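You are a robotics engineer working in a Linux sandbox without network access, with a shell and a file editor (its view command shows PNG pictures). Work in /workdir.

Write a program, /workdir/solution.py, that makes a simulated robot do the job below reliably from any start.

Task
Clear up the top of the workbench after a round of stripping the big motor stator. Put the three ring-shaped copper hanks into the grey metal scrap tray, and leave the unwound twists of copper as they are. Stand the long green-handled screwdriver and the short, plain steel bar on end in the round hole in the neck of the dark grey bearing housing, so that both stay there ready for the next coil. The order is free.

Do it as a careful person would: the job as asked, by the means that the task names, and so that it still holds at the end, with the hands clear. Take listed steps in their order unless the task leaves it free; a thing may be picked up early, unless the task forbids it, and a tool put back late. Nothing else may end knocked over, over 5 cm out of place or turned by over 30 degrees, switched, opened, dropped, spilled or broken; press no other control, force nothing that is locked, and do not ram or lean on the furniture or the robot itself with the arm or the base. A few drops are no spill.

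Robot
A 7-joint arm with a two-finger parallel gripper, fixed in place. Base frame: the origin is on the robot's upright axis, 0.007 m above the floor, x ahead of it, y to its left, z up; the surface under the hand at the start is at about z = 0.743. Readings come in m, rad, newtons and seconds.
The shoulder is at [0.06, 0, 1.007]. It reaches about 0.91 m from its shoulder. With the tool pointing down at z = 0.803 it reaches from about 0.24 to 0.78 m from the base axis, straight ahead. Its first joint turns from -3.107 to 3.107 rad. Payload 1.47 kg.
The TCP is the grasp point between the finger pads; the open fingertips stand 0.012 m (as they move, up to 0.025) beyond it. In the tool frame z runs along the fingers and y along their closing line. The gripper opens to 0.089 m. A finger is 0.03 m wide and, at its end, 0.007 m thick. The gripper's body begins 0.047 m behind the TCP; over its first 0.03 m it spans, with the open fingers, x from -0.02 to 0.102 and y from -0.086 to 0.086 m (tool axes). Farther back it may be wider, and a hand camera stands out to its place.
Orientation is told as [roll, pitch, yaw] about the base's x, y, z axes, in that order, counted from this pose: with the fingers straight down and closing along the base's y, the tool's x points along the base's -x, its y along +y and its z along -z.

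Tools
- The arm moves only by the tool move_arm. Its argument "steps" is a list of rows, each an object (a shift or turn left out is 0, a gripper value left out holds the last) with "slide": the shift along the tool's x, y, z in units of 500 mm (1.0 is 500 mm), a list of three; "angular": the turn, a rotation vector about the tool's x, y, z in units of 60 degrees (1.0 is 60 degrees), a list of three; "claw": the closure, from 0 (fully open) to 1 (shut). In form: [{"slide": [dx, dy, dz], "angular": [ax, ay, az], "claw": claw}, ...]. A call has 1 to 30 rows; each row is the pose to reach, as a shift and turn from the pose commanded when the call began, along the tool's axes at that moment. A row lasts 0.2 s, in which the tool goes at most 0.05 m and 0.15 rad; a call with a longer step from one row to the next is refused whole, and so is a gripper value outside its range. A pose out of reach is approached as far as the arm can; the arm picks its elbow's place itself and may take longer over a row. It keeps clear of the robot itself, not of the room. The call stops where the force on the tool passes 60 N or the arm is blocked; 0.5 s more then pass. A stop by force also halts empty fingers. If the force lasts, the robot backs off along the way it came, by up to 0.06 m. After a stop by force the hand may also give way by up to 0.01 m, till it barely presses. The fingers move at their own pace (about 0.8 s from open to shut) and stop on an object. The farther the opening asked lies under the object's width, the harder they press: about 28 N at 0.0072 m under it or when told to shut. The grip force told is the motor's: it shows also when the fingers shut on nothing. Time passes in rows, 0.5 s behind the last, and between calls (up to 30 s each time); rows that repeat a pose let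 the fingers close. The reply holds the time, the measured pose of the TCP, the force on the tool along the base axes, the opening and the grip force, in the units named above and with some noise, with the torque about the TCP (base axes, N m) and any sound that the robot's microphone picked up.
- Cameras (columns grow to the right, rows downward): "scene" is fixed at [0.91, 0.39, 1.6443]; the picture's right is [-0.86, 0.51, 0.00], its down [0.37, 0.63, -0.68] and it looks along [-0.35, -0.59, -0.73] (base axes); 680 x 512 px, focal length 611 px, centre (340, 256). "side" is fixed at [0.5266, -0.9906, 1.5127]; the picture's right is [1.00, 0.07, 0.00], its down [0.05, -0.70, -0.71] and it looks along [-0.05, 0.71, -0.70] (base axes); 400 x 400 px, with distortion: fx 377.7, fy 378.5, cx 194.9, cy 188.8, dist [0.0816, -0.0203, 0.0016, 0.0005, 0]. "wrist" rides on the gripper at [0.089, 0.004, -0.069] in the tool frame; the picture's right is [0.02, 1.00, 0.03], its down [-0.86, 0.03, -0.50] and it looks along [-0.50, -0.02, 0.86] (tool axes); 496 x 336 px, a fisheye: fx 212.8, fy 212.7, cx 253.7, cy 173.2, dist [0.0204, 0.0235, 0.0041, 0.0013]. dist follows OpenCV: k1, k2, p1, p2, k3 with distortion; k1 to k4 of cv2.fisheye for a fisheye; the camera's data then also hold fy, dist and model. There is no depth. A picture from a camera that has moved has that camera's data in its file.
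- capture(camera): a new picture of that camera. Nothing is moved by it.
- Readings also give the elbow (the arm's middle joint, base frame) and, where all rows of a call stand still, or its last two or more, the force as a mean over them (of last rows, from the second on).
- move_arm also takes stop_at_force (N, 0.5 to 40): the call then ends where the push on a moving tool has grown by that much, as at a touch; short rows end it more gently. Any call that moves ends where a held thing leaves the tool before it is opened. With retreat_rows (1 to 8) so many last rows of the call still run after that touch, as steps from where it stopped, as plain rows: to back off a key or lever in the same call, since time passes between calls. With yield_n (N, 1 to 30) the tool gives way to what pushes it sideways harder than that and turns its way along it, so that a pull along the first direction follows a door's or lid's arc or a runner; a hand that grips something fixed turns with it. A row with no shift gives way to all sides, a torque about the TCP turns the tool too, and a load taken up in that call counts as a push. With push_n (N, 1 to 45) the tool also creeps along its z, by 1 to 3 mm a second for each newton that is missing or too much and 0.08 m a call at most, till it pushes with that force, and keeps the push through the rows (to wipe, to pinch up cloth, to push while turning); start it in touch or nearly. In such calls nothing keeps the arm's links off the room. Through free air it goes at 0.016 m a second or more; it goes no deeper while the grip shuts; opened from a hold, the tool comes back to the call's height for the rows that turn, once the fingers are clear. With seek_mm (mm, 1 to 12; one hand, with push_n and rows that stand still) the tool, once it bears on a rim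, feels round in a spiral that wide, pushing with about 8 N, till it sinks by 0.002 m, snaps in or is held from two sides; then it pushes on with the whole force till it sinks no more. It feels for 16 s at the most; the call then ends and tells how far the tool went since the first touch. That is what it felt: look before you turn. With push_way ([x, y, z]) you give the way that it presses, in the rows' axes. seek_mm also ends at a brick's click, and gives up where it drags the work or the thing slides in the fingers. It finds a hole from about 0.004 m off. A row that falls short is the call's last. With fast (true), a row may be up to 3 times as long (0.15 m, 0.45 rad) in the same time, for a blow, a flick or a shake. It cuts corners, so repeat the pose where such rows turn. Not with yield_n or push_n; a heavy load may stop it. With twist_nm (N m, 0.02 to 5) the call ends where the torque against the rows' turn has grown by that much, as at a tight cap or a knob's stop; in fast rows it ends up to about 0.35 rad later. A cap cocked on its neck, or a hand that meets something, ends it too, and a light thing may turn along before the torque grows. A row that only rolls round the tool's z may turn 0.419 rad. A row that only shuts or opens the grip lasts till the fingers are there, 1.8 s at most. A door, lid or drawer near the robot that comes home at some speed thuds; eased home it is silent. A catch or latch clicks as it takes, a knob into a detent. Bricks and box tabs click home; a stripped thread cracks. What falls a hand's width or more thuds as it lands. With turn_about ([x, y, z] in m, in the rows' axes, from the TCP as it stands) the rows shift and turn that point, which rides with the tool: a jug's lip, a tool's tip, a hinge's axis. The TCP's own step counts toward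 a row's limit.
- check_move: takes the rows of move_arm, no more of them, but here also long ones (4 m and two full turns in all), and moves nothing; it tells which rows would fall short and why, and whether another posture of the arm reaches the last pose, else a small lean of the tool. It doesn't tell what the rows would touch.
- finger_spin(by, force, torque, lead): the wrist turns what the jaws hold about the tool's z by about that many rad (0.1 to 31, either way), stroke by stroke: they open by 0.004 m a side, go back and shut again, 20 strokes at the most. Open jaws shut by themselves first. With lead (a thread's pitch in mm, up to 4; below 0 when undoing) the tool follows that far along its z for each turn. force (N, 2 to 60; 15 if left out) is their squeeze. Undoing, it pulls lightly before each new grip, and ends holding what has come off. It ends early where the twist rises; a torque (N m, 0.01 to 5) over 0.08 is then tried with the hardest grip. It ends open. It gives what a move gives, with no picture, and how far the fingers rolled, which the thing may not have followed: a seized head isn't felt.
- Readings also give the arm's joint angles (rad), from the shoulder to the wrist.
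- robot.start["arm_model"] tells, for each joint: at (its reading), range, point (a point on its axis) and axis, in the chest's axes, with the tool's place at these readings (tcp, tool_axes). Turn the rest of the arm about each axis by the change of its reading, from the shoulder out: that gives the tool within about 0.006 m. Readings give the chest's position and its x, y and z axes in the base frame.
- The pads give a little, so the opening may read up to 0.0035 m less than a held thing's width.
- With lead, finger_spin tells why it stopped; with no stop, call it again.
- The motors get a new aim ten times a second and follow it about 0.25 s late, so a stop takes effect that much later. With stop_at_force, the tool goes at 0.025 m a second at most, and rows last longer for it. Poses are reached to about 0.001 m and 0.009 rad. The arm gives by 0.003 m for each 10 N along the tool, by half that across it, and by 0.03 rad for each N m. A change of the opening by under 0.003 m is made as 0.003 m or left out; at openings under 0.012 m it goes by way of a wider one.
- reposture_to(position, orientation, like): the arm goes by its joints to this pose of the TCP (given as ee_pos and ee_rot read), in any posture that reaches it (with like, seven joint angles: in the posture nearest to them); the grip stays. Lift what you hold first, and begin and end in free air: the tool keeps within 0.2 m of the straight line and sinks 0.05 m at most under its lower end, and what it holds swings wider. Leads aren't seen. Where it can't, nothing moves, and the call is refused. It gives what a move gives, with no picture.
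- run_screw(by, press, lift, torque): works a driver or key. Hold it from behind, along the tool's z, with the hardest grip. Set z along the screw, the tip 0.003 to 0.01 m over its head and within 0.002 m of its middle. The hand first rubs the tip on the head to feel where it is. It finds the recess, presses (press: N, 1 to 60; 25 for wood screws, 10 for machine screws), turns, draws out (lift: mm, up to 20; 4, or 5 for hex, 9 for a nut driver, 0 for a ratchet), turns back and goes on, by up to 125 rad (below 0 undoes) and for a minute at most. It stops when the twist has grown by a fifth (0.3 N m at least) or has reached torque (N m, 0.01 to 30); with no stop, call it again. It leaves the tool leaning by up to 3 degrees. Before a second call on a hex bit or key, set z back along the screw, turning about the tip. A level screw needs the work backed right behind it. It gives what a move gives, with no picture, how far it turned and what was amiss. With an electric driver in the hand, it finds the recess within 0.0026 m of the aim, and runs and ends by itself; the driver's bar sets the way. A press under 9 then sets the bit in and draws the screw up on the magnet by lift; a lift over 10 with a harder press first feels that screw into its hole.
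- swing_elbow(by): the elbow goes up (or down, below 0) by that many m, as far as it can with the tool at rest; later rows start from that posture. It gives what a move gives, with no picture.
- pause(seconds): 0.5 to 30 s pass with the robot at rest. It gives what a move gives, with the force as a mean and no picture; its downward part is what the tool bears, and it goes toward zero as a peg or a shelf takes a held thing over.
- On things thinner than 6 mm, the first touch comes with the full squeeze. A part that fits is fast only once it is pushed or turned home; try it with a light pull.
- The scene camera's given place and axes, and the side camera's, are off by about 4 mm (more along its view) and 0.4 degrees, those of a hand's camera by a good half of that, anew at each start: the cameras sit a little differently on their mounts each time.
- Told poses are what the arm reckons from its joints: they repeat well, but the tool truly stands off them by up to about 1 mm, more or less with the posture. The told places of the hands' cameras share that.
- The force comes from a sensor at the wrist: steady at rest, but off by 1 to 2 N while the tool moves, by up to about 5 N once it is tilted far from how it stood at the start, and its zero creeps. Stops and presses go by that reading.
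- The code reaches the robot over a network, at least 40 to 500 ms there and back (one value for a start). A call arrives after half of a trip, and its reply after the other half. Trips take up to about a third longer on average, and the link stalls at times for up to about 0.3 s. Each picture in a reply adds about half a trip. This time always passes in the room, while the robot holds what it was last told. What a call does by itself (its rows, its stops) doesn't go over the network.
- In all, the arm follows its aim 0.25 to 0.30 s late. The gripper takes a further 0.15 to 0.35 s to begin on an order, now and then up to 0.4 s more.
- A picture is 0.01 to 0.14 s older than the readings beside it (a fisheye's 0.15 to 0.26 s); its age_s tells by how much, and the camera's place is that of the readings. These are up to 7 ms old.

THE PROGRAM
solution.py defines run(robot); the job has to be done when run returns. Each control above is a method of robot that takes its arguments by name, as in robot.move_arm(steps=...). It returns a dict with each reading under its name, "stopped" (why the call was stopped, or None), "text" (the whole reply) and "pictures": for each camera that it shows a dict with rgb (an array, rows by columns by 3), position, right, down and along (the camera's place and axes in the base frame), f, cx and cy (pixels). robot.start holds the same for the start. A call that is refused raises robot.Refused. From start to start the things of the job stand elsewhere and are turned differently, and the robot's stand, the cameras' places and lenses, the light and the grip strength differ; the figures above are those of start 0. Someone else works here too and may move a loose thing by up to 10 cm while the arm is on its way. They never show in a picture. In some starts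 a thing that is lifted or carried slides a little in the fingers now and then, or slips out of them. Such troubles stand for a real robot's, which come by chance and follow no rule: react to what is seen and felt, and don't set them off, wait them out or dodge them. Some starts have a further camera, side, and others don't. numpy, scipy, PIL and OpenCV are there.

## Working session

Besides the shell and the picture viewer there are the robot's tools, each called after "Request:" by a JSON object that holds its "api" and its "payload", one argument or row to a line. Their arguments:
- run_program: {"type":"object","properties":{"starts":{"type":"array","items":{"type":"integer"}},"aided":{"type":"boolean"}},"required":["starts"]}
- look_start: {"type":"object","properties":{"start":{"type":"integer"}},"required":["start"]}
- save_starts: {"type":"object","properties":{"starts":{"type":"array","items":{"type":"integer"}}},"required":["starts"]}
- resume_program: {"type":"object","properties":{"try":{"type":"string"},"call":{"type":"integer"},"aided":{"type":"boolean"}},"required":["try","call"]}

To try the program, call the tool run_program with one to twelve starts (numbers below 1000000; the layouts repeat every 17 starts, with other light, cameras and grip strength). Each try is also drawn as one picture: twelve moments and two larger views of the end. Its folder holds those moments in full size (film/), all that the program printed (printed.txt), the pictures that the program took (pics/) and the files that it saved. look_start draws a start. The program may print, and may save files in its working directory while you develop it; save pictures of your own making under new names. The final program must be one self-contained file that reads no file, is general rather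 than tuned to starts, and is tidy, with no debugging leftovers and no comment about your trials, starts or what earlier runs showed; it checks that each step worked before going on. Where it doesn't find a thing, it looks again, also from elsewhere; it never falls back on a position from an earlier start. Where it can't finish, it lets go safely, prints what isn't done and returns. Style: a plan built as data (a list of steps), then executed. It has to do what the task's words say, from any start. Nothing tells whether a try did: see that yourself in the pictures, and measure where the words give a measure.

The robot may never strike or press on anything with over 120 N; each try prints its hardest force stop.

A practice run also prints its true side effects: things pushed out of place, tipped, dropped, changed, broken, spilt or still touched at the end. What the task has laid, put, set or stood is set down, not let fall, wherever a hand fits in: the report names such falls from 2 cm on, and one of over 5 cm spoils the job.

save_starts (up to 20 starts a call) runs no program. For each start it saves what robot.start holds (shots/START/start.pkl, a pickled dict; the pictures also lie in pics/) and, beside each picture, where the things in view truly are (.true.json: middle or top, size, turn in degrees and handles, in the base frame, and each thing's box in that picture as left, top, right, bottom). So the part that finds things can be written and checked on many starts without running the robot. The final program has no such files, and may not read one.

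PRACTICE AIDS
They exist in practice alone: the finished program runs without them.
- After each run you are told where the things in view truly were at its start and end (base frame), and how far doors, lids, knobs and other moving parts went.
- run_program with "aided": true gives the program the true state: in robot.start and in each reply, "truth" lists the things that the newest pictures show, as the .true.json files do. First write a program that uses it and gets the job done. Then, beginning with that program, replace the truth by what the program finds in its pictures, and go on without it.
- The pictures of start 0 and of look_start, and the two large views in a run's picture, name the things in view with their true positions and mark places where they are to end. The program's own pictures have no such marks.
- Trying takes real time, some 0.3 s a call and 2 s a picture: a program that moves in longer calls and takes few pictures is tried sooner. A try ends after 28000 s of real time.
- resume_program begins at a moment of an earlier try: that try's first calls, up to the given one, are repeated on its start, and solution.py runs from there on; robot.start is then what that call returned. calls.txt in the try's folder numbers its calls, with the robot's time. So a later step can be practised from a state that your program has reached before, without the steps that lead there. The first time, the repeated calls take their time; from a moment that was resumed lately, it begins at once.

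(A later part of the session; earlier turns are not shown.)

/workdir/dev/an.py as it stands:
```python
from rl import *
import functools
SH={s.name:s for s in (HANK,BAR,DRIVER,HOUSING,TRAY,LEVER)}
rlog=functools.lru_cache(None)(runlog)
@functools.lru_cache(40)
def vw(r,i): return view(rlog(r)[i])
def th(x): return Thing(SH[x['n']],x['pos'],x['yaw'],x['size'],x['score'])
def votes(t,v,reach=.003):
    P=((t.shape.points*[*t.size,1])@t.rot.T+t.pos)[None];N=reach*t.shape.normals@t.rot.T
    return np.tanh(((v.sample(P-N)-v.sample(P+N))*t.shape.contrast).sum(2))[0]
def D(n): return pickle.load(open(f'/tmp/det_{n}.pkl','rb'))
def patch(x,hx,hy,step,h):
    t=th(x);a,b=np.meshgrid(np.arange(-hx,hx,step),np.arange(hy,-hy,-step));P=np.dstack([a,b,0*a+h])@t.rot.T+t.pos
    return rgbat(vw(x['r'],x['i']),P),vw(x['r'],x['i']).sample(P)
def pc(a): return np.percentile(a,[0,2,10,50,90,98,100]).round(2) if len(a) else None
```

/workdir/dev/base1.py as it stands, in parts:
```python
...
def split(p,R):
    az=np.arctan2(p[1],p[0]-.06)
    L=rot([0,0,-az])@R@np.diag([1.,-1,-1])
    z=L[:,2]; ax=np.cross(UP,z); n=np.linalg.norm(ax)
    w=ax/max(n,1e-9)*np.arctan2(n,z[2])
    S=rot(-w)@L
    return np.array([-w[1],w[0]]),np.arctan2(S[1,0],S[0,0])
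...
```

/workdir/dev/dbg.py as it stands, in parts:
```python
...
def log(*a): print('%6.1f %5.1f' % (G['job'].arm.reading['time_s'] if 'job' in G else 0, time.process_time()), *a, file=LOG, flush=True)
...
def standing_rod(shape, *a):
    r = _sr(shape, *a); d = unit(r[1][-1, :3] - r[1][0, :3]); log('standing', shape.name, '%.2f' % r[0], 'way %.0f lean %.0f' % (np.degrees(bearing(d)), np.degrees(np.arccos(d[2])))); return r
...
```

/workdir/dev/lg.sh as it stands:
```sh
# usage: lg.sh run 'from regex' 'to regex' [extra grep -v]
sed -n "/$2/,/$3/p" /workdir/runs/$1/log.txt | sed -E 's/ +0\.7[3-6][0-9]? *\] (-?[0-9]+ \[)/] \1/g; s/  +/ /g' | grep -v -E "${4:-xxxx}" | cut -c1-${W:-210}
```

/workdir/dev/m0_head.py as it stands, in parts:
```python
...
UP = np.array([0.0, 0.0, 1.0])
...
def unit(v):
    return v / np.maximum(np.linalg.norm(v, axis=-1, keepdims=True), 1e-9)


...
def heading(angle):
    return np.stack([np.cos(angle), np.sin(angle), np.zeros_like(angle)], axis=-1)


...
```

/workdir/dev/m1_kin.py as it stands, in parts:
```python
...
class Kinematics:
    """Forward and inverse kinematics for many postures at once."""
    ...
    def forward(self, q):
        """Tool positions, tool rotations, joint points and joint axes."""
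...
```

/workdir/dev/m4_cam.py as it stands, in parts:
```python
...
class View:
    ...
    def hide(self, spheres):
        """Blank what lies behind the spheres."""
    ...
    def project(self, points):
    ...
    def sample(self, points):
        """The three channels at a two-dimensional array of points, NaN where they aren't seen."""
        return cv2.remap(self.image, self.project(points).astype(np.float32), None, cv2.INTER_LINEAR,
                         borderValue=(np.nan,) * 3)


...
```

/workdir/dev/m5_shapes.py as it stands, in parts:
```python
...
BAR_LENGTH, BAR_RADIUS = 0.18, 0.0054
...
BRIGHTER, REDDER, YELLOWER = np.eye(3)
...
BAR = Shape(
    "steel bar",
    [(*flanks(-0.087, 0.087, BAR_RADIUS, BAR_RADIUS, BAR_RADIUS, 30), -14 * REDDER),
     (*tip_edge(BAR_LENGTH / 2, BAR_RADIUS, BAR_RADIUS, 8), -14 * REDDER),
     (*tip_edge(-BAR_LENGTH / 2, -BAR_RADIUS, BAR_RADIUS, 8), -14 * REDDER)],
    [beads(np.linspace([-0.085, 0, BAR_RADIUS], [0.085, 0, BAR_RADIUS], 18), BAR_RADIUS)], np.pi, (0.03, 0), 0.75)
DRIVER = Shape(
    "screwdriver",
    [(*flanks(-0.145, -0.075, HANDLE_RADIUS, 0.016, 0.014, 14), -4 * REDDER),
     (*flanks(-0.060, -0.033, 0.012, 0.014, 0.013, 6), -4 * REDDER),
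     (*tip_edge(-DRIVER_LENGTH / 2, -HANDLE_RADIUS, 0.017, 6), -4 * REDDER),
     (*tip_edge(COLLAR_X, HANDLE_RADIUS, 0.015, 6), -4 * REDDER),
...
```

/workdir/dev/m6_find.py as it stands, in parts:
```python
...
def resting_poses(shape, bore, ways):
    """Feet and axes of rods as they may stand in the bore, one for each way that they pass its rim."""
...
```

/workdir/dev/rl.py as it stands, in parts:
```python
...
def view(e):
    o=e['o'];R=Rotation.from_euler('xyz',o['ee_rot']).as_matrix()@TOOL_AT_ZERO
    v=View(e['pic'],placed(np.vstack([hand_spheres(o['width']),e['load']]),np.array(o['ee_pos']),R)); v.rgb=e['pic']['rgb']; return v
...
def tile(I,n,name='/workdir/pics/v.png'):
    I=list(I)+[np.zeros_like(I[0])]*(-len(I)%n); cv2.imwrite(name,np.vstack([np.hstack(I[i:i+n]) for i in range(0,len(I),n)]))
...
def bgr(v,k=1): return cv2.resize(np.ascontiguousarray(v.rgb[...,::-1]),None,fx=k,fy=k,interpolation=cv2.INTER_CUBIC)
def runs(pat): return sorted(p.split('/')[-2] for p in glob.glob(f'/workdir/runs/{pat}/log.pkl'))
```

```bash
cd /workdir/dev; cat > tr.py <<'E'
from rl import *
r=sys.argv[1];t0,t1=map(float,sys.argv[2:4])
T=pickle.load(open(f'/workdir/runs/{r}/track.pkl','rb'))
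for p,R,w,load,f,step,t,q,e in T:
    if t0<=t<=t1: print('%.1f n=%d f=%s'%(t,len(p),f),'q0',q,'e%.3f'%e,p[0],'->',p[-1],'z',R[-1][:,2])
E
python tr.py 025_start27 390 408; python tr.py 025_start24 250 268; python tr.py 025_start24 425 470;  head -c 600 ../runs/025_start27/calls.txt; python - <<'E'
import pickle
s=pickle.load(open('/workdir/shots/27/start.pkl','rb'));print(s['arm_model'])
E
```

```text
393.4 n=16 f=None q0 [ 0.635  1.183 -0.517  1.052 -0.871  1.696 -1.016] e0.008 [ 0.677 -0.014  0.903] -> [0.682 0.07  0.903] z [-0.067 -0.997 -0.045]
398.0 n=23 f=None q0 [ 0.651  1.609 -1.079  0.354 -0.312  1.941 -1.332] e0.014 [0.679 0.069 0.904] -> [0.626 0.003 1.085] z [ 0.3   -0.166 -0.939]
399.7 n=9 f=None q0 [ 0.653  1.518 -1.145  0.384 -0.08   1.974 -1.11 ] e2.250 [0.625 0.006 1.077] -> [0.612 0.031 0.938] z [ 0.383 -0.331 -0.862]
402.2 n=5 f=None q0 [ 1.176  1.101 -1.316  1.719 -0.12   1.089 -1.218] e2.256 [0.613 0.033 0.936] -> [0.612 0.031 0.938] z [ 0.383 -0.331 -0.862]
403.8 n=5 f=None q0 [ 1.18   1.105 -1.314  1.726 -0.129  1.086 -1.208] e2.259 [0.613 0.033 0.936] -> [0.612 0.031 0.938] z [ 0.383 -0.331 -0.862]
405.5 n=5 f=None q0 [ 1.18   1.114 -1.321  1.723 -0.112  1.087 -1.22 ] e2.256 [0.613 0.033 0.936] -> [0.612 0.031 0.938] z [ 0.383 -0.331 -0.862]
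407.2 n=5 f=None q0 [ 1.178  1.108 -1.319  1.726 -0.115  1.086 -1.218] e2.255 [0.613 0.033 0.936] -> [0.612 0.031 0.938] z [ 0.383 -0.331 -0.862]
253.7 n=18 f=None q0 [ 0.771  0.637  0.353  1.302 -0.159  1.185 -1.829] e0.006 [0.39  0.557 0.931] -> [0.395 0.549 0.839] z [-0.003  0.199 -0.98 ]
258.0 n=6 f=None q0 [ 0.895  0.592  0.145  1.635  0.014  0.73  -0.604] e0.036 [0.393 0.545 0.846] -> [0.361 0.5   0.921] z [-0.004  0.226 -0.974]
262.9 n=6 f=None q0 [ 0.801  0.3    0.209  1.864  0.096  0.799 -0.737] e0.004 [0.364 0.505 0.914] -> [0.392 0.55  0.839] z [-0.006  0.199 -0.98 ]
264.1 n=4 f=None q0 [ 0.81   0.354  0.202  1.829  0.084  0.784 -0.709] e0.000 [0.365 0.508 0.908] -> [0.358 0.5   0.921] z [-0.005  0.226 -0.974]
428.1 n=3 f=1.8 q0 [ 0.759  0.332  0.335  2.126 -0.628  2.227 -0.29 ] e0.007 [0.287 0.121 0.986] -> [0.292 0.121 0.986] z [ 0. -1. -0.]
429.3 n=23 f=1.8 q0 [ 0.754  0.34   0.33   2.11  -0.644  2.229 -0.302] e0.008 [0.292 0.121 0.984] -> [0.292 0.121 0.941] z [ 0. -1. -0.]
434.6 n=18 f=1.1 q0 [ 0.756  0.445  0.316  2.114 -0.63   2.152 -0.222] e0.007 [0.293 0.121 0.941] -> [0.31  0.121 0.941] z [ 0. -1. -0.]
437.3 n=1 f=None q0 [ 0.749  0.452  0.309  2.1   -0.649  2.15  -0.236] e0.005 [0.298 0.121 0.94 ] -> [0.298 0.121 0.94 ] z [ 0. -1. -0.]
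438.1 n=41 f=3 q0 [ 0.75   0.449  0.312  2.103 -0.646  2.152 -0.234] e0.007 [0.298 0.121 0.938] -> [0.298 0.121 0.859] z [ 0. -1. -0.]
446.0 n=16 f=None q0 [ 0.756  0.545  0.297  2.087 -0.642  2.093 -0.175] e0.007 [0.298 0.127 0.903] -> [0.298 0.211 0.903] z [ 0. -1. -0.]
449.9 n=21 f=None q0 [ 0.876  0.745  0.304  1.73  -0.606  2.264 -0.185] e0.007 [0.297 0.212 0.905] -> [0.209 0.238 1.038] z [ 0.447 -0.575 -0.686]
455.9 n=22 f=None q0 [ 0.742 -0.354  0.66   2.234 -0.41   1.721 -2.651] e0.007 [0.209 0.244 1.038] -> [0.295 0.584 1.05 ] z [-0.045  0.23  -0.972]
462.2 n=5 f=None q0 [ 0.742  0.421  0.527  1.368 -0.091  1.203 -0.592] e0.002 [0.3   0.578 1.05 ] -> [0.325 0.533 1.051] z [-0.021  0.225 -0.974]
465.4 n=7 f=None q0 [ 0.634  0.276  0.506  1.55  -0.017  1.154 -0.627] e0.008 [0.327 0.53  1.043] -> [0.359 0.499 0.921] z [-0.004  0.226 -0.974]
1 3.2 s move_arm
2 4.1 s swing_elbow
3 9.1 s move_arm
4 10.2 s pause
5 10.3 s capture
6 13.2 s move_arm
7 14.3 s pause
8 14.4 s capture
9 17.6 s move_arm
10 18.7 s pause
11 18.8 s capture
12 25.5 s move_arm
13 27.1 s move_arm
14 28.7 s move_arm
15 35.3 s move_arm
16 36.7 s swing_elbow
17 37.7 s pause
18 37.8 s capture
19 40.6 s move_arm
20 41.7 s pause
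21 41.8 s capture
22 44.2 s move_arm
23 45.3 s pause
24 45.4 s capture
25 48.5 s move_arm
26 49.6 s pause
27 49.6 s capture
28 52.4 s pause
29 52.5 s capture
30 53.6 s pause
31 53.7 s capture
32 58.5 s move_arm
33 59.6 s pause
34 59.7 s capture
{'at': [0.92886, -0.24208, -0.30543, 2.01289, -0.07261, 1.36101, -2.49442], 'range': [[-3.05433, 3.05433], [-2.02458, 2.05949], [-3.05433, 3.05433], [-0.05236, 3.15905], [-3.05433, 3.05433], [-1.65806, 3.10669], [-3.05433, 3.05433]], 'point': [[0.06, 0.0, 0.0], [0.06, 0.0, 0.0], [0.0179, -0.0562, 0.2845], [0.0597, -0.0268, 0.2965], [0.3432, 0.1804, 0.3006], [0.3432, 0.1804, 0.3006], [0.4038, 0.2262, 0.2035]], 'axis': [[0.0, 0.0, 1.0], [-0.8009, 0.5988, 0.0], [-0.1435, -0.192, 0.9709], [-0.589, 0.8049, 0.0721], [0.7802, 0.5896, -0.2087], [-0.6027, 0.798, 0.0012], [-0.0011, 0.0007, -1.0]], 'slides': [False, False, False, False, False, False, False], 'tcp': [0.4036, 0.2263, 0.0537], 'tool_axes': [[-1.0, 0.0002, 0.0011], [0.0002, 1.0, 0.0007], [-0.0011, 0.0007, -1.0]]}
```

View /workdir/runs/025_start27/film.png

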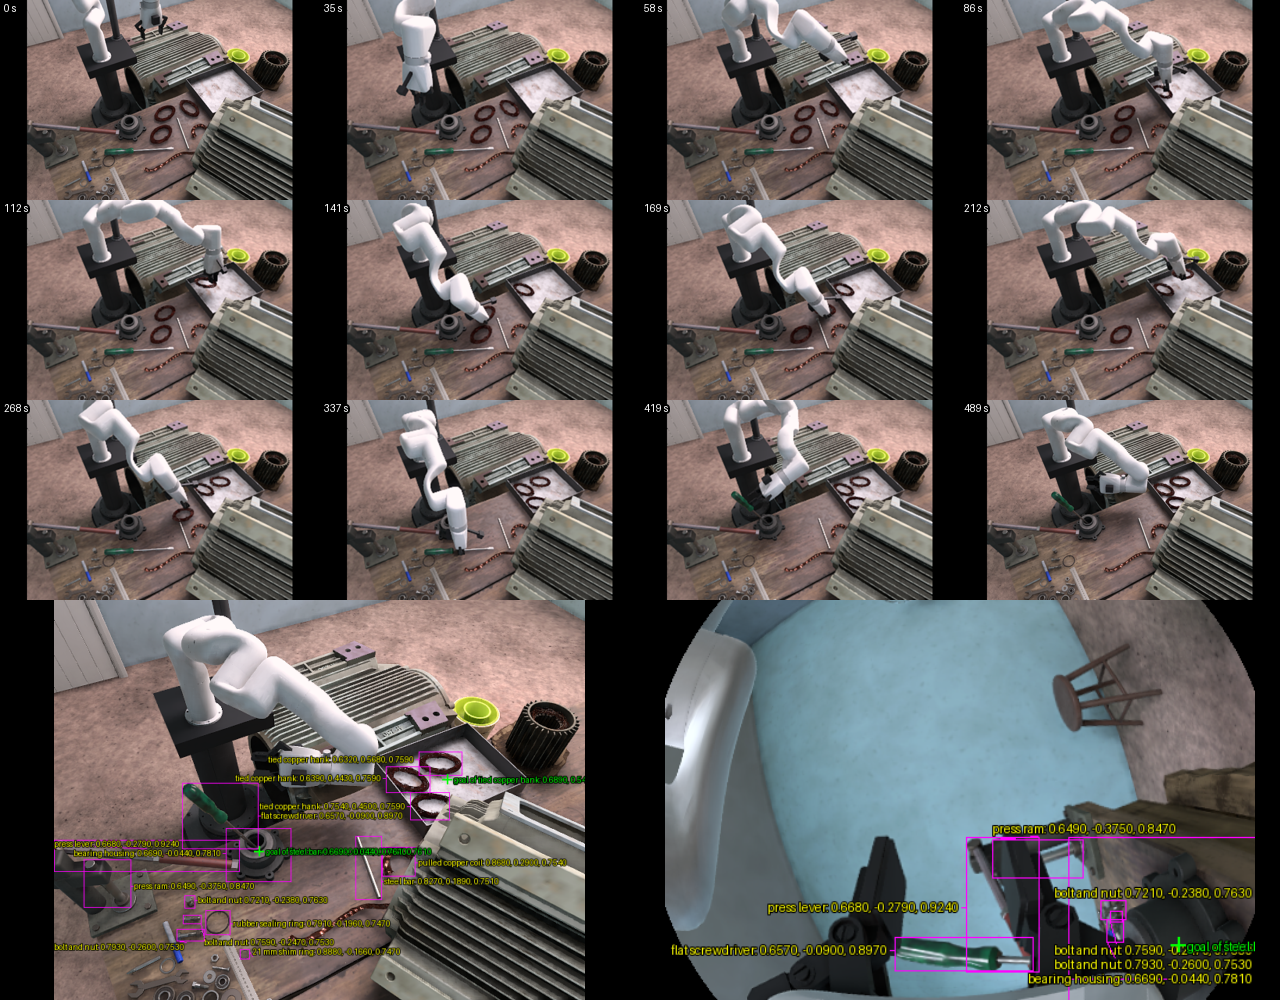

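```bash
cd /workdir/dev; sh lg.sh 025_start31 'STEP 2 of' 'STEP the screwdriver st' 'sightings|PICTURE' | head -60 | cut -c1-170; python tr.py 025_start31 140 200; python tr.py 025_start24 600 640
```

```text
 134.4 13.6 ==== STEP 2 of 3 hanks in the tray
 138.2 13.6 travel [0.175 0.438 0.921] z [ 0.179 0.147 -0.973] q [ 1.367 -0.115 -0.001 2.363 -0.222 0.722 0.826] dq 0.22
 139.4 13.8 confirm [<hank [0.226 0.482] 152 [1.032 1.038] 0.76> . [[0.228 0.481 1.009]]] -> <hank [0.229 0.481] 151 [1.057 1.048] 0.94>
 141.3 14.3 open_to 0.054 0.0536 [-0.2, 0.2, 0.7] 
 145.0 14.3 travel [0.188 0.465 0.844] z [ 0.252 -0.232 -0.939] q [ 1.425 0.339 -0.002 1.963 -0.329 1.066 2.361] dq 0.18
 152.3 14.4 lower [0.0600 0.0060 3] -> -0.0015
 154.8 14.4 open_to 0 0.0232 [0.4, 0.3, 2.6] 
 157.1 14.4 take [<hank [0.229 0.481] 151 [1.057 1.048] 0.94> .] -> None
 160.3 14.6 !! INJECTED 11 25 [0.079 0.593 0.867]
 162.2 14.6 open_to 0.07 0.0701 [0.2, -0.4, 0.3] 
 164.3 14.6 open_to 0 0.0 [0.4, -0.4, 0.1] 
 165.9 14.6 open_to 0.054 0.0536 [0.2, -0.4, 0.1] 
 169.3 14.7 travel [0.028 0.61 0.921] z [ 0.23 0.073 -0.971] q [ 1.705 0.482 -0.001 1.55 -0.271 1.083 1.481] dq 0.39
 170.5 14.8 confirm [<hank [0.093 0.633] -162 [1.057 1.048] 0.94> . [[0.091 0.632 1.009]]] -> <hank [0.092 0.593] 34 [1.059 0.941] 0.73>
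 172.4 15.3 open_to 0.054 0.0536 [0.3, -0.4, 0.9] 
 180.7 15.3 raise_elbow [] -> None
 180.7 15.3 travel [0.077 0.624 0.844] z [-0.284 -0.192 -0.939] q [ 1.445 0.867 0.002 1.102 0.264 1.413 -2.362] dq 0.19
 187.7 15.4 lower [0.0600 0.0060 3] -> 0.0020
 190.5 15.4 open_to 0 0.0152 [-1.1, 1.2, 2.7] 
 192.8 15.4 take [<hank [0.092 0.593] 34 [1.059 0.941] 0.73> .] -> None
 202.9 15.7 travel [-0.007 0.709 1.051] z [-0.033 0.239 -0.97 ] q [ 1.662 0.755 0. 0.785 0.011 1.357 -0.097] dq 0.19
 204.0 15.9 confirm [<scrap tray [-0.019 0.778] 139 [1.031 0.976] 0.75> . [[-0.018 0.775 1.136]]] -> None
 208.9 17.4 travel [-0.047 0.672 1.036] z [ 0.136 0.404 -0.904] q [ 1.791 0.423 -0.002 1.425 -0.279 0.93 -0.519] dq 0.21
 213.6 17.7 travel [0.046 0.739 1.033] z [-0.019 0.42 -0.908] q [ 1.586 0.632 0. 1.125 0.015 0.952 -0.102] dq 0.22
 214.7 17.9 confirm [<scrap tray [-0.021 0.778] 139 [1.027 0.984] 0.62> . [[-0.018 0.775 1.136] [-0.12 0.698 1.11 ]]] -> <scrap tray [0.048 0.865] 53 [0.929 0.978] 0.53>
 221.4 18.1 travel [0.077 0.594 0.85 ] z [-0.284 -0.192 -0.939] q [ 1.442 0.728 0.001 1.325 0.267 1.334 -2.387] dq 0.19
 222.8 18.1 lower [0.0600 0.0300 4] -> 0.0536
 224.4 18.1 open_to 0.054 0.0539 [-0.3, 1.2, -0.2] 
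 226.5 18.1 put_back [] -> None
 228.4 18.2 travel [0.158 0.583 0.921] z [-0.229 -0.061 -0.971] q [ 1.324 0.545 0.001 1.419 0.217 1.301 -2.23 ] dq 0.15
 229.6 18.2 confirm [<hank [0.093 0.562] 34 [1.059 0.941] 0.73> . [[0.095 0.561 1.008]]] -> None
 233.2 18.3 travel [0.121 0.718 0.921] z [-0.138 0.195 -0.971] q [ 1.438 0.826 0.001 1.021 0.18 1.122 -0.887] dq 0.06
 234.3 18.4 confirm [<hank [0.078 0.772] 148 [1.02 1.057] 0.96> . [[0.095 0.561 1.008] [0.078 0.77 1.008]]] -> None
 242.1 19.7 travel [0.4 0.476 0.922] z [-0.154 0.165 -0.974] q [ 0.872 0.399 0.001 1.665 0.258 1.063 -1.656] dq 0.17
 243.2 20.2 confirm [<hank [0.352 0.522] 127 [0.988 1.016] 0.81> . [[0.095 0.561 1.008] [0.078 0.77 1.008] [0.349 0.523 1.009]]] -> <hank [0.355 0.524] 132 [1.021 1.058] 
 245.5 20.7 open_to 0.054 0.0539 [-1.0, 1.2, 0.5] 
 247.8 20.7 travel [0.362 0.567 0.844] z [ 0.285 -0.191 -0.939] q [ 1.196 0.779 -0.002 1.281 -0.369 1.183 -1.199] dq 0.26
 255.3 20.8 lower [0.0600 0.0060 3] -> -0.0020
 257.9 20.8 open_to 0 0.0229 [0.0, -1.1, 3.5] 
 260.2 20.8 take [<hank [0.355 0.524] 132 [1.021 1.058] 0.95> .] -> None
 265.7 21.0 travel [0.006 0.779 0.856] z [ 0.13 0.317 -0.939] q [ 1.681 1.085 -0.002 0.796 -0.2 0.96 -2.554] dq 0.20
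 269.2 21.0 lower [0.0680 0.0120 4] -> 0.0223
 270.9 21.0 open_to 0.054 0.0542 [-1.1, 0.1, 1.0] 
 278.3 21.1 travel [0.055 0.75 1.033] z [-0.014 0.42 -0.908] q [ 1.575 0.695 0. 1.021 0.015 0.992 -0.101] dq 0.12
 279.4 21.3 confirm [<scrap tray [0.048 0.865] 53 [0.929 0.978] 0.53> . [[0.05 0.8 1.132]]] -> <scrap tray [0.038 0.85] 53 [1.032 0.975] 0.74>
 284.3 22.3 travel [0.327 0.461 0.921] z [ 0.102 0.214 -0.971] q [ 1.04 0.106 0. 2.128 0.033 0.669 -0.125] dq 0.32
 285.4 22.4 confirm [<hank [0.355 0.524] 132 [1.021 1.058] 0.95> . [[0.356 0.522 1.009]]] -> None
 291.0 22.8 travel [0.216 0.464 1.05 ] z [ 0.067 0.232 -0.97 ] q [ 1.242 -0.153 0. 2.042 0.014 1.01 -0.106] dq 0.28
 295.1 23.0 travel [0.26 0.646 0.921] z [ 0.062 0.233 -0.97 ] q [ 1.268 0.57 0. 1.463 0.014 0.866 -0.103] dq 0.21
 296.2 23.2 confirm [<hank [0.275 0.714] 81 [0.941 1.058] 0.45> . [[0.356 0.522 1.009] [0.275 0.711 1.008]]] -> None
 299.7 23.2 travel [0.426 0.403 1.05 ] z [ 0.158 0.176 -0.972] q [ 0.832 0.033 0. 1.835 0.001 1.035 -0.092] dq 0.39
 304.9 23.5 travel [0.221 0.741 1.029] z [ 0.427 0.308 -0.85 ] q [ 1.467 0.805 -0.003 0.862 -0.448 1.125 0.225] dq 0.17
 306.1 23.6 confirm [<hank [0.348 0.833] 149 [1.008 1.034] 0.45> . [[0.356 0.522 1.009] [0.275 0.711 1.008] [0.203 0.793 1.123]]] -> None
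 308.9 23.7 travel [0.027 0.737 0.921] z [-0.012 0.236 -0.972] q [ 1.615 0.854 0. 0.987 0.002 1.061 -0.092] dq 0.13
 310.0 23.7 confirm [<hank [0.02 0.806] 66 [1.028 0.941] 0.44> . [[0.356 0.522 1.009] [0.275 0.711 1.008] [0.203 0.793 1.123] [0.019 0.809 1.008]]] -> None
 312.9 23.8 travel [0.005 0.542 1.05 ] z [-0.025 0.235 -0.972] q [ 1.671 0.033 0. 1.835 0.001 1.035 -0.092] dq 0.15
 317.6 24.0 travel [0.245 0.657 0.921] z [ 0.36 0.283 -0.889] q [ 1.368 0.528 -0.003 1.588 -0.468 0.706 -0.996] dq 0.01
 318.7 24.1 confirm [<hank [0.277 0.718] 81 [0.961 1.058] 0.43> . [[0.356 0.522 1.009] [0.275 0.711 1.008] [0.203 0.793 1.123] [0.019 0.809 1.008]]] -> None
 322.3 24.9 travel [0.274 0.646 0.92 ] z [ 0.102 0.269 -0.958] q [ 1.255 0.552 -0. 1.513 -0.019 0.786 -0.748] dq 0.07
 323.5 25.1 confirm [<hank [0.276 0.716] 71 [0.941 1.002] 0.47> . [[0.23 0.704 1.004]]] -> None
141.3 n=15 f=None q0 [ 1.143 -0.117  0.22   2.361 -0.175  0.723  0.789] e0.006 [0.174 0.439 0.92 ] -> [0.188 0.465 0.844] z [ 0.252 -0.232 -0.939]
146.2 n=14 f=3 q0 [ 1.255  0.346  0.183  1.957 -0.394  1.089  2.403] e0.005 [0.188 0.465 0.841] -> [0.188 0.465 0.793] z [ 0.252 -0.232 -0.939]
149.8 n=10 f=3 q0 [ 1.293  0.438  0.133  1.984 -0.421  0.972  2.443] e0.005 [0.188 0.465 0.791] -> [0.188 0.465 0.779] z [ 0.252 -0.232 -0.939]
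152.3 n=1 f=None q0 [ 1.295  0.459  0.129  1.984 -0.429  0.953  2.454] e0.005 [0.188 0.465 0.784] -> [0.188 0.465 0.784] z [ 0.252 -0.232 -0.939]
154.8 n=8 f=None q0 [ 1.295  0.454  0.131  1.986 -0.429  0.955  2.452] e0.004 [0.188 0.465 0.793] -> [0.188 0.465 0.846] z [ 0.252 -0.232 -0.939]
157.1 n=25 f=None q0 [ 1.286  0.342  0.15   1.962 -0.382  1.08   2.396] e0.004 [0.185 0.469 0.847] -> [-0.058  0.757  0.856] z [ 0.144  0.311 -0.939]
165.9 n=4 f=None q0 [ 1.351  0.534  0.321  1.646 -0.457  1.037  1.81 ] e0.002 [0.08  0.593 0.873] -> [0.08  0.593 0.896] z [ 0.225  0.009 -0.974]
167.4 n=6 f=None q0 [ 1.347  0.497  0.332  1.614 -0.433  1.1    1.784] e0.003 [0.075 0.594 0.898] -> [0.028 0.61  0.921] z [ 0.23   0.073 -0.971]
172.4 n=30 f=None q0 [ 1.398  0.515  0.391  1.534 -0.476  1.14   1.597] e0.003 [0.028 0.61  0.92 ] -> [0.077 0.624 0.844] z [-0.284 -0.192 -0.939]
181.9 n=14 f=3 q0 [ 1.337  0.885  0.188  1.091  0.124  1.408 -2.297] e0.007 [0.078 0.624 0.84 ] -> [0.078 0.624 0.792] z [-0.284 -0.192 -0.939]
185.6 n=10 f=3 q0 [ 1.333  0.948  0.195  1.133  0.113  1.307 -2.313] e0.007 [0.077 0.624 0.79 ] -> [0.077 0.624 0.778] z [-0.284 -0.192 -0.939]
187.7 n=1 f=None q0 [ 1.332  0.953  0.197  1.141  0.112  1.292 -2.314] e0.006 [0.077 0.624 0.787] -> [0.077 0.624 0.787] z [-0.284 -0.192 -0.939]
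190.5 n=8 f=None q0 [ 1.332  0.942  0.201  1.15   0.11   1.286 -2.316] e0.009 [0.076 0.625 0.797] -> [0.076 0.625 0.849] z [-0.284 -0.192 -0.939]
192.8 n=30 f=None q0 [ 1.323  0.897  0.22   1.07   0.099  1.435 -2.293] e0.026 [0.075 0.626 0.85 ] -> [-0.039  0.768  0.861] z [ 0.064  0.337 -0.939]
199.8 n=12 f=None q0 [ 1.873  1.007 -0.267  0.913  0.173  0.894  0.124] e0.174 [-0.039  0.766  0.866] -> [-0.007  0.709  1.051] z [-0.033  0.239 -0.97 ]
603.2 n=14 f=4 q0 [ 0.89   0.745  0.443  1.557 -0.206  1.063  0.771] e0.008 [0.228 0.553 0.79 ] -> [0.228 0.553 0.772] z [-0.164 -0.112 -0.98 ]
606.7 n=7 f=None q0 [ 0.89   0.756  0.442  1.555 -0.208  1.054  0.771] e0.007 [0.229 0.554 0.793] -> [0.229 0.554 0.852] z [-0.164 -0.112 -0.98 ]
608.8 n=9 f=None q0 [ 0.878  0.654  0.468  1.511 -0.168  1.19   0.761] e0.008 [0.23  0.554 0.86 ] -> [0.248 0.565 1.051] z [ 0.198  0.106 -0.975]
612.3 n=24 f=None q0 [ 0.958  0.302  0.431  1.492 -0.321  1.243  0.963] e0.009 [0.248 0.56  1.051] -> [0.324 0.158 1.1  ] z [-0.133 -0.172 -0.976]
619.4 n=15 f=None q0 [ 0.473 -0.398  0.098  2.018 -0.038  1.723  2.726] e0.004 [0.322 0.154 1.1  ] -> [ 0.335 -0.058  1.037] z [-0.1    0.75  -0.653]
624.4 n=30 f=None q0 [ 0.017 -0.325 -0.648  2.238  0.45   1.744  2.728] e0.005 [ 0.333 -0.058  1.04 ] -> [0.114 0.181 0.99 ] z [ 0.738 -0.427 -0.523]
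631.0 n=19 f=None q0 [ 1.274 -0.522  0.579  2.513 -0.387  1.817  2.112] e0.130 [0.117 0.18  0.99 ] -> [0.324 0.158 0.968] z [-0.133 -0.172 -0.976]
635.5 n=4 f=None q0 [ 0.569 -0.412 -0.084  2.368 -0.072  1.41   2.803] e0.128 [0.324 0.158 0.968] -> [0.324 0.158 0.968] z [-0.133 -0.172 -0.976]
637.0 n=4 f=None q0 [ 0.569 -0.414 -0.082  2.368 -0.072  1.41   2.803] e0.126 [0.324 0.158 0.968] -> [0.324 0.158 0.968] z [-0.133 -0.172 -0.976]
638.5 n=4 f=None q0 [ 0.569 -0.414 -0.082  2.368 -0.072  1.41   2.803] e0.126 [0.324 0.158 0.968] -> [0.324 0.158 0.968] z [-0.133 -0.172 -0.976]
640.0 n=4 f=None q0 [ 0.569 -0.414 -0.082  2.368 -0.072  1.41   2.803] e0.126 [0.324 0.158 0.968] -> [0.324 0.158 0.968] z [-0.133 -0.172 -0.976]
```

View /workdir/runs/025_start31/film.png

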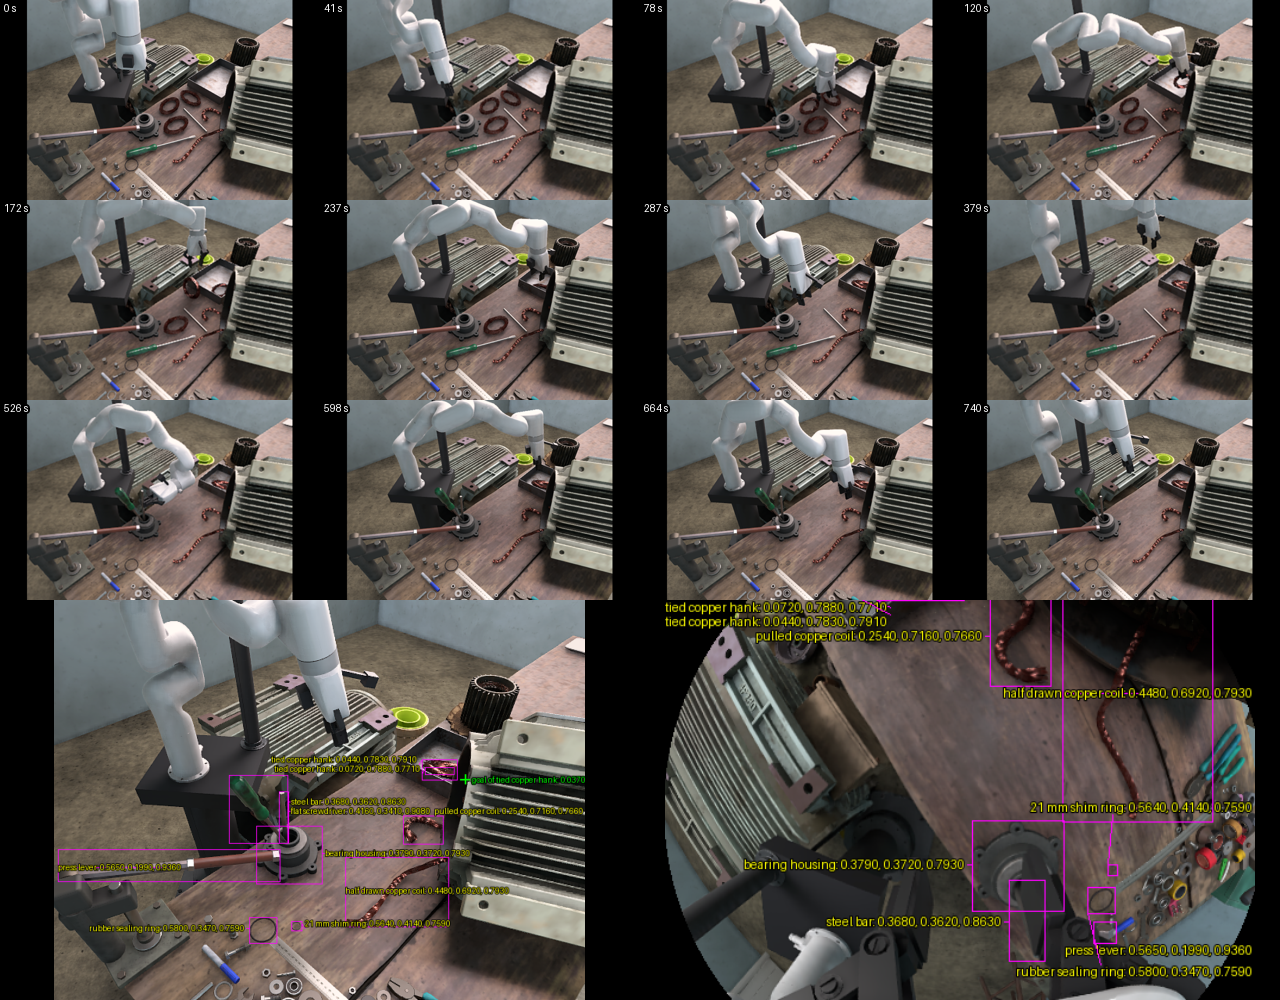

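```bash
cd /workdir/dev; grep -v -E 'sightings|PICTURE' ../runs/025_start31/log.txt | grep -B3 'passed its limit' | sed -E 's/  +/ /g' | cut -c1-200 | head -24; grep -H "standing [s]" ../runs/025_*/log.txt | sed -E 's/.*runs.//; s/.log.txt//' ; grep -h -B1 -E 'left the (tool|fingers)' ../runs/02[0-4]_*/log.txt | cut -c1-130 | head -40
```

```text
 378.9 28.6 travel [0.047 0.562 1.05 ] z [-0.17 0.171 -0.971] q [ 1.526 0.147 0.001 1.678 0.194 1.157 -0.927] dq 0.17
 383.7 28.9 travel [0.313 0.591 0.872] z [-0.283 0.624 -0.728] q [ 1.027 0.49 0.008 1.827 1.121 0.671 -1.134] dq 0.05
 384.9 29.0 confirm [<hank [0.276 0.717 0.758] 80 [0.959 1.058] 0.44> . [[0.007 0.8 1.008] [0.273 0.715 1.009] [0.145 0.677 0.967] [0.364 0.615 0.967]]] -> None
 384.9 29.8 !! None stopped in row 10: the force on the tool passed its limit at 60 N (the readings are from after the stop); the commanded pose is now the measured one
 388.5 29.8 confirm [<hank [0.271 0.899 0.758] 106 [0.964 0.963] 0.49> . []] RAISED Trouble('stopped in row 10: the force on the tool passed its limit at 60 N (the readings are from after the stop); t
 388.5 30.6 !! None stopped in row 6: the force on the tool passed its limit at 86 N (the readings are from after the stop); the commanded pose is now the measured one
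 391.2 30.6 confirm [<hank [0.271 0.899 0.758] 106 [0.964 0.963] 0.49> . []] RAISED Trouble('stopped in row 6: the force on the tool passed its limit at 86 N (the readings are from after the stop); th
 391.2 31.4 !! None stopped in row 6: the force on the tool passed its limit at 60 N (the readings are from after the stop); the commanded pose is now the measured one
 393.7 31.4 confirm [<hank [0.271 0.899 0.758] 106 [0.964 0.963] 0.49> . []] RAISED Trouble('stopped in row 6: the force on the tool passed its limit at 60 N (the readings are from after the stop); th
 393.7 32.1 !! None stopped in row 4: the force on the tool passed its limit at 74 N (the readings are from after the stop); the commanded pose is now the measured one
 396.1 32.2 confirm [<hank [0.271 0.899 0.758] 106 [0.964 0.963] 0.49> . []] RAISED Trouble('stopped in row 4: the force on the tool passed its limit at 74 N (the readings are from after the stop); th
 396.1 33.0 !! None stopped in row 4: the force on the tool passed its limit at 82 N (the readings are from after the stop); the commanded pose is now the measured one
 398.6 33.0 confirm [<hank [0.271 0.899 0.758] 106 [0.964 0.963] 0.49> . []] RAISED Trouble('stopped in row 4: the force on the tool passed its limit at 82 N (the readings are from after the stop); th
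025_start17: 486.8  24.4 standing screwdriver 1.00 way 22 lean 159
025_start17: 548.6  25.5 standing steel bar 0.70 way -9 lean 179
025_start17: 560.6  26.0 standing screwdriver 0.79 way 25 lean 162
025_start17: 565.4  26.1 standing steel bar 0.44 way 18 lean 175
025_start17: 569.9  26.2 standing steel bar 0.76 way 29 lean 178
025_start18: 460.3  24.4 standing screwdriver 1.00 way 84 lean 160
025_start18: 518.5  25.6 standing steel bar 0.31 way -38 lean 156
025_start18: 522.9  25.7 standing steel bar 0.63 way -69 lean 178
025_start18: 534.1  26.1 standing screwdriver 1.00 way 84 lean 160
025_start18: 537.7  26.2 standing steel bar 0.36 way -26 lean 157
025_start18: 542.7  26.3 standing steel bar 0.61 way -71 lean 179
025_start20: 372.7  23.3 standing screwdriver 0.99 way 89 lean 160
025_start20: 426.7  24.5 standing steel bar 0.48 way 45 lean 177
025_start20: 430.9  24.6 standing steel bar 0.64 way -60 lean 178
025_start20: 441.3  25.1 standing screwdriver 1.00 way 91 lean 160
025_start20: 445.1  25.2 standing steel bar 0.30 way -84 lean 159
025_start20: 450.3  25.3 standing steel bar 0.70 way 26 lean 178
025_start24: 391.1  23.5 standing screwdriver 0.83 way 80 lean 167
025_start24: 455.9  24.8 standing steel bar 0.84 way 0 lean 178
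025_start24: 619.4  31.0 standing screwdriver 0.86 way 79 lean 167
025_start24: 624.4  31.1 standing steel bar 0.12 way 104 lean 153
025_start31: 487.2  34.7 standing screwdriver 1.00 way 137 lean 159
025_start31: 546.2  36.0 standing steel bar 0.35 way 22 lean 159
025_start31: 551.5  36.1 standing steel bar 0.69 way 58 lean 175
025_start31: 726.1  48.2 standing screwdriver 1.00 way 139 lean 160
025_start31: 731.2  48.3 standing steel bar 0.33 way 10 lean 158
025_start31: 736.9  48.4 standing steel bar 0.57 way 42 lean 174
 239.2  19.3 open_to 0 0.0079 [-0.3, -0.2, 0.1] 
 239.2  19.3 !! None stopped in row 5: the held thing left the tool; the commanded pose is now the measured one
 240.5  19.3 take [<screwdriver [0.682 0.047 0.758] 68 [1.004 1.   ] 0.96> .] RAISED Trouble('it has left the fingers')
--
 264.1  23.1 take [<screwdriver [0.682 0.046 0.758] 67 [1. 1.] 0.96> .] -> None
 264.1  23.2 !! None stopped in row 5: the held thing left the tool; the commanded pose is now the measured one
 265.9  23.2 locate [bearing housing] RAISED Trouble('it has left the fingers')
--
 149.9  15.2 open_to 0 0.0188 [-0.1, -0.2, 0.2] 
 149.9  15.2 !! None stopped in row 6: the held thing left the tool; the commanded pose is now the measured one
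 151.5  15.2 take [<hank [0.547 0.183 0.744] 82 [0.952 0.965] 0.90> .] RAISED Trouble('it has left the fingers')
--
 123.6  15.1 take [<hank [0.201 0.638 0.758] 36 [1.032 1.061] 0.93> .] -> None
 130.8  15.4 !! None stopped in row 11: the held thing left the tool; the commanded pose is now the measured one
--
  85.4  12.9 open_to 0 0.0189 [-0.4, 0.8, 0.6] 
  85.4  12.9 !! None stopped in row 6: the held thing left the tool; the commanded pose is now the measured one
  87.0  12.9 take [<hank [0.715 0.293 0.745] 13 [0.921 0.965] 0.95> .] RAISED Trouble('it has left the fingers')
--
 237.2  19.8 open_to 0 0.0248 [-1.1, -0.5, 1.4] 
 237.2  19.8 !! None stopped in row 8: the held thing left the tool; the commanded pose is now the measured one
 239.5  19.8 take [<hank [0.676 0.105 0.746] 80 [1.038 1.079] 0.86> .] RAISED Trouble('it has left the fingers')
--
 387.9  24.2 open_to 0 0.0108 [-0.4, -0.5, 0.0] 
 387.9  24.2 !! None stopped in row 7: the held thing left the tool; the commanded pose is now the measured one
 389.6  24.2 take [<steel bar [0.72  0.197 0.746] 169 [1.029 1.   ] 0.94> .] RAISED Trouble('it has left the fingers')
--
 176.5  13.8 take [<hank [ 0.512 -0.49   0.757] 54 [1.048 1.054] 0.94> .] -> None
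 176.5  14.1 !! None stopped in row 7: the held thing left the tool; the commanded pose is now the measured one
```

```bash
cd /workdir/dev; cat > bv.py <<'E'
from an import *
import re
I=[]
for r in runs(sys.argv[1]):
    L=open(f'/workdir/runs/{r}/log.txt').read().split('\n')
    for a,b in zip(L,L[1:]):
        if 'standing steel bar' in b:
            i=int(a.split()[3]);e=rlog(r)[i];v=vw(r,i);bore=[t[1] for t in e['things'] if t[0]=='bearing housing'][0]
            c=v.project(bore+0.11*UP).astype(int);im=np.pad(bgr(v),((80,80),(80,80),(0,0)))[c[1]:c[1]+160,c[0]:c[0]+160]
            im=cv2.resize(im,None,fx=2,fy=2,interpolation=cv2.INTER_CUBIC);cv2.putText(im,r[4:]+' '+b.split()[5],(3,14),0,.5,(0,255,255));I.append(im)
tile(I[:20],5)
E
python bv.py '025*'
```

```text
(no output)
```

View /workdir/pics/v.png

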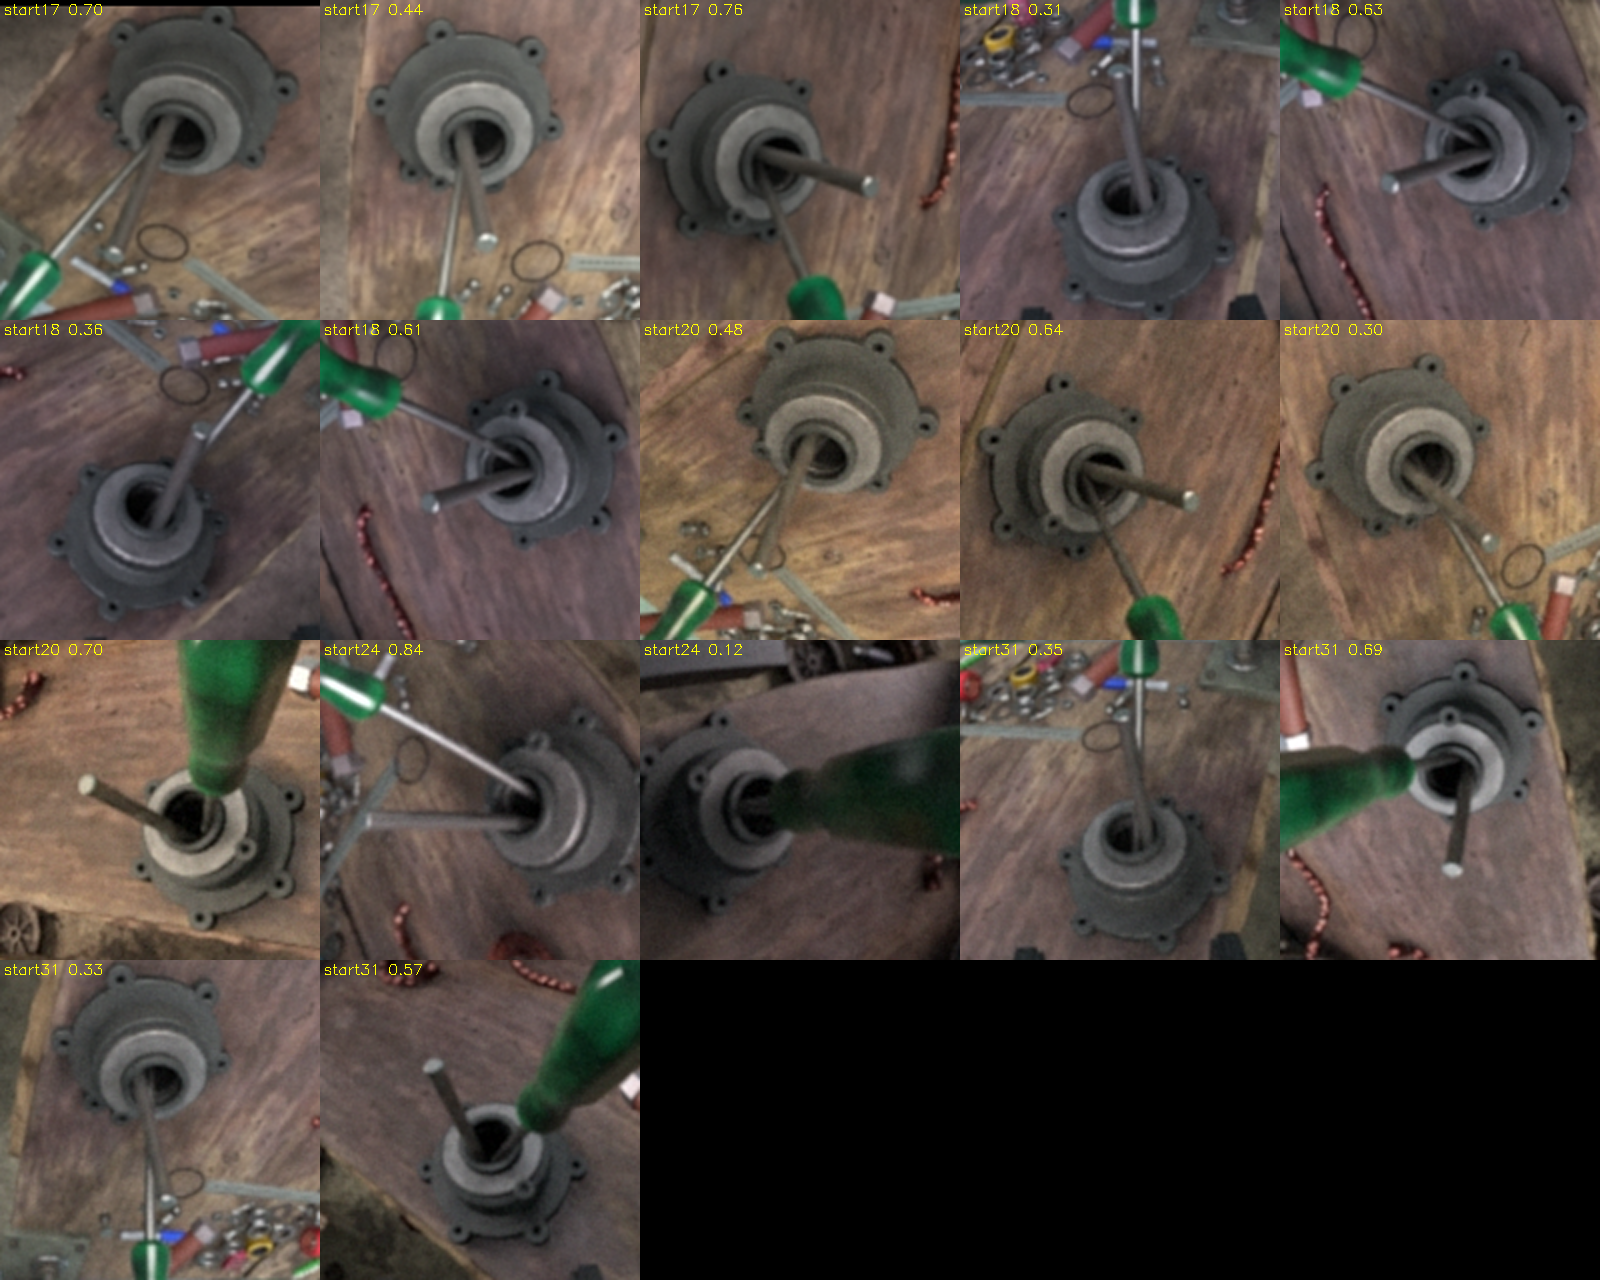

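```bash
cd /workdir/dev; cat > bs.py <<'E'
from an import *
import re
data=[]
for r in runs('02[2-9]*'):
    L=open(f'/workdir/runs/{r}/log.txt').read().split('\n');drv=None;placed_=False
    for a,b in zip(L,L[1:]):
        if ' standing s' not in b or 'PICTURE' not in a: continue
        i=int(a.split()[3]);e=rlog(r)[i];v=view(e);bore=[t[1] for t in e['things'] if t[0]=='bearing housing'][0]
        if 'screwdriver' in b:
            s,sp=standing_rod(DRIVER,v,bore)
            if s>.55: drv=sp
            if placed_ or drv is None: continue
        else: placed_=True
        v.hide(drv); slant=np.arccos(unit(v.position-bore-.15*UP)[2])
        if placed_ and slant<.5: continue
        data.append((r,i,v,bore,placed_))
        if placed_:
            for a_ in (0,2,4): data.append((r,i,v,bore+0.035*heading(np.array(a_+.0)),False))
    rlog.cache_clear()
def score(view,bore,contrast,start=.105,end=.17,out=.004,floor=16,cap=0):
    count,random,radius=8000,np.random.default_rng(0),BAR_RADIUS
    feet,axes=resting_poses(BAR,bore,random.uniform(0,2*np.pi,count)); feet+=random.normal(0,.0015,(count,3))
    points=feet[:,None]+np.linspace(start,end,16)[:,None]*axes[:,None]; rays=points-view.position
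    bh=np.linalg.norm(view.position+rays*(bore-view.position)[2]/rays[...,2:]-bore,axis=2)>.07
    sw=unit(np.cross(axes[:,None],rays))
    st=[view.sample(points+.5*radius*s)-view.sample(points+(radius+out)*s) for s in (sw,-sw)]
    vt=np.tanh((st@contrast).min(0)); ok=np.isfinite(vt)&bh
    return ((np.nan_to_num(vt)*ok).sum(1)/np.maximum(ok.sum(1),floor)).max()
for name,kw in dict(old=dict(contrast=-14*REDDER),a=dict(contrast=-10*REDDER-5*BRIGHTER),b=dict(contrast=-10*REDDER-5*BRIGHTER,floor=12),c=dict(contrast=-6*REDDER-6*BRIGHTER,floor=12,out=.003),d=dict(contrast=-10*REDDER-4*BRIGHTER-4*YELLOWER,floor=12,out=.003)).items():
    S=np.array([score(v,b,**kw) for r,i,v,b,p in data]);P=np.array([d[4] for d in data])
    print(name,'present',np.sort(S[P]).round(2),'absent',pc(S[~P]),(~P).sum())
E
python bs.py
```

```text
old present [0.12 0.3  0.31 0.33 0.35 0.36 0.44 0.48 0.57 0.61 0.63 0.64 0.69 0.7  0.7  0.76 0.84] absent [0.04 0.11 0.19 0.3  0.66 0.8  0.83] 83
a present [0.04 0.29 0.3  0.34 0.36 0.4  0.4  0.45 0.56 0.69 0.69 0.7  0.77 0.78 0.97 0.99 1.  ] absent [0.09 0.09 0.23 0.33 0.73 0.96 0.98] 83
b present [0.05 0.31 0.34 0.36 0.45 0.53 0.54 0.6  0.64 0.69 0.87 0.88 0.95 0.97 0.98 0.99 1.  ] absent [0.11 0.12 0.3  0.44 0.86 0.99 1.  ] 83
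c present [0.05 0.24 0.26 0.31 0.4  0.46 0.5  0.5  0.5  0.52 0.88 0.88 0.95 0.98 0.99 0.99 1.  ] absent [0.1  0.21 0.29 0.39 0.86 1.   1.  ] 83
d present [0.05 0.31 0.32 0.35 0.42 0.48 0.51 0.59 0.7  0.76 0.83 0.84 0.85 0.86 0.9  0.94 0.99] absent [0.08 0.09 0.26 0.42 0.84 0.98 0.99] 83
```

```bash
cd /workdir/dev; python - <<'E'
from rl import *
E={True:[],False:[]};Q=[]
for r in runs('025_start1*')+['025_start20']:
    for p,R,w,load,f,step,t,q,e in pickle.load(open(f'/workdir/runs/{r}/track.pkl','rb')): E[len(load)>0].append(e);Q.append(q)
for k in E: print(k,np.percentile(E[k],[50,90,99,100]))
print(np.min(Q,0),np.max(Q,0))
s=pickle.load(open('/workdir/shots/27/start.pkl','rb'));K=Kinematics(s)
q=np.zeros((8,7));q[:,3]=np.linspace(.2,.9,8);print(np.linalg.norm(K.forward(q)[2][:,5]-K.shoulder,axis=1).round(4).tolist())
E
```

```text
True [0.003 0.006 0.008 0.009]
False [0.003 0.006 0.007 0.008]
[-1.288 -0.492 -0.696  0.654 -1.22   0.415 -2.347] [1.222 1.375 0.972 2.424 0.55  1.972 2.817]
[0.6457, 0.6481, 0.6489, 0.6481, 0.6457, 0.6416, 0.636, 0.6288]
```

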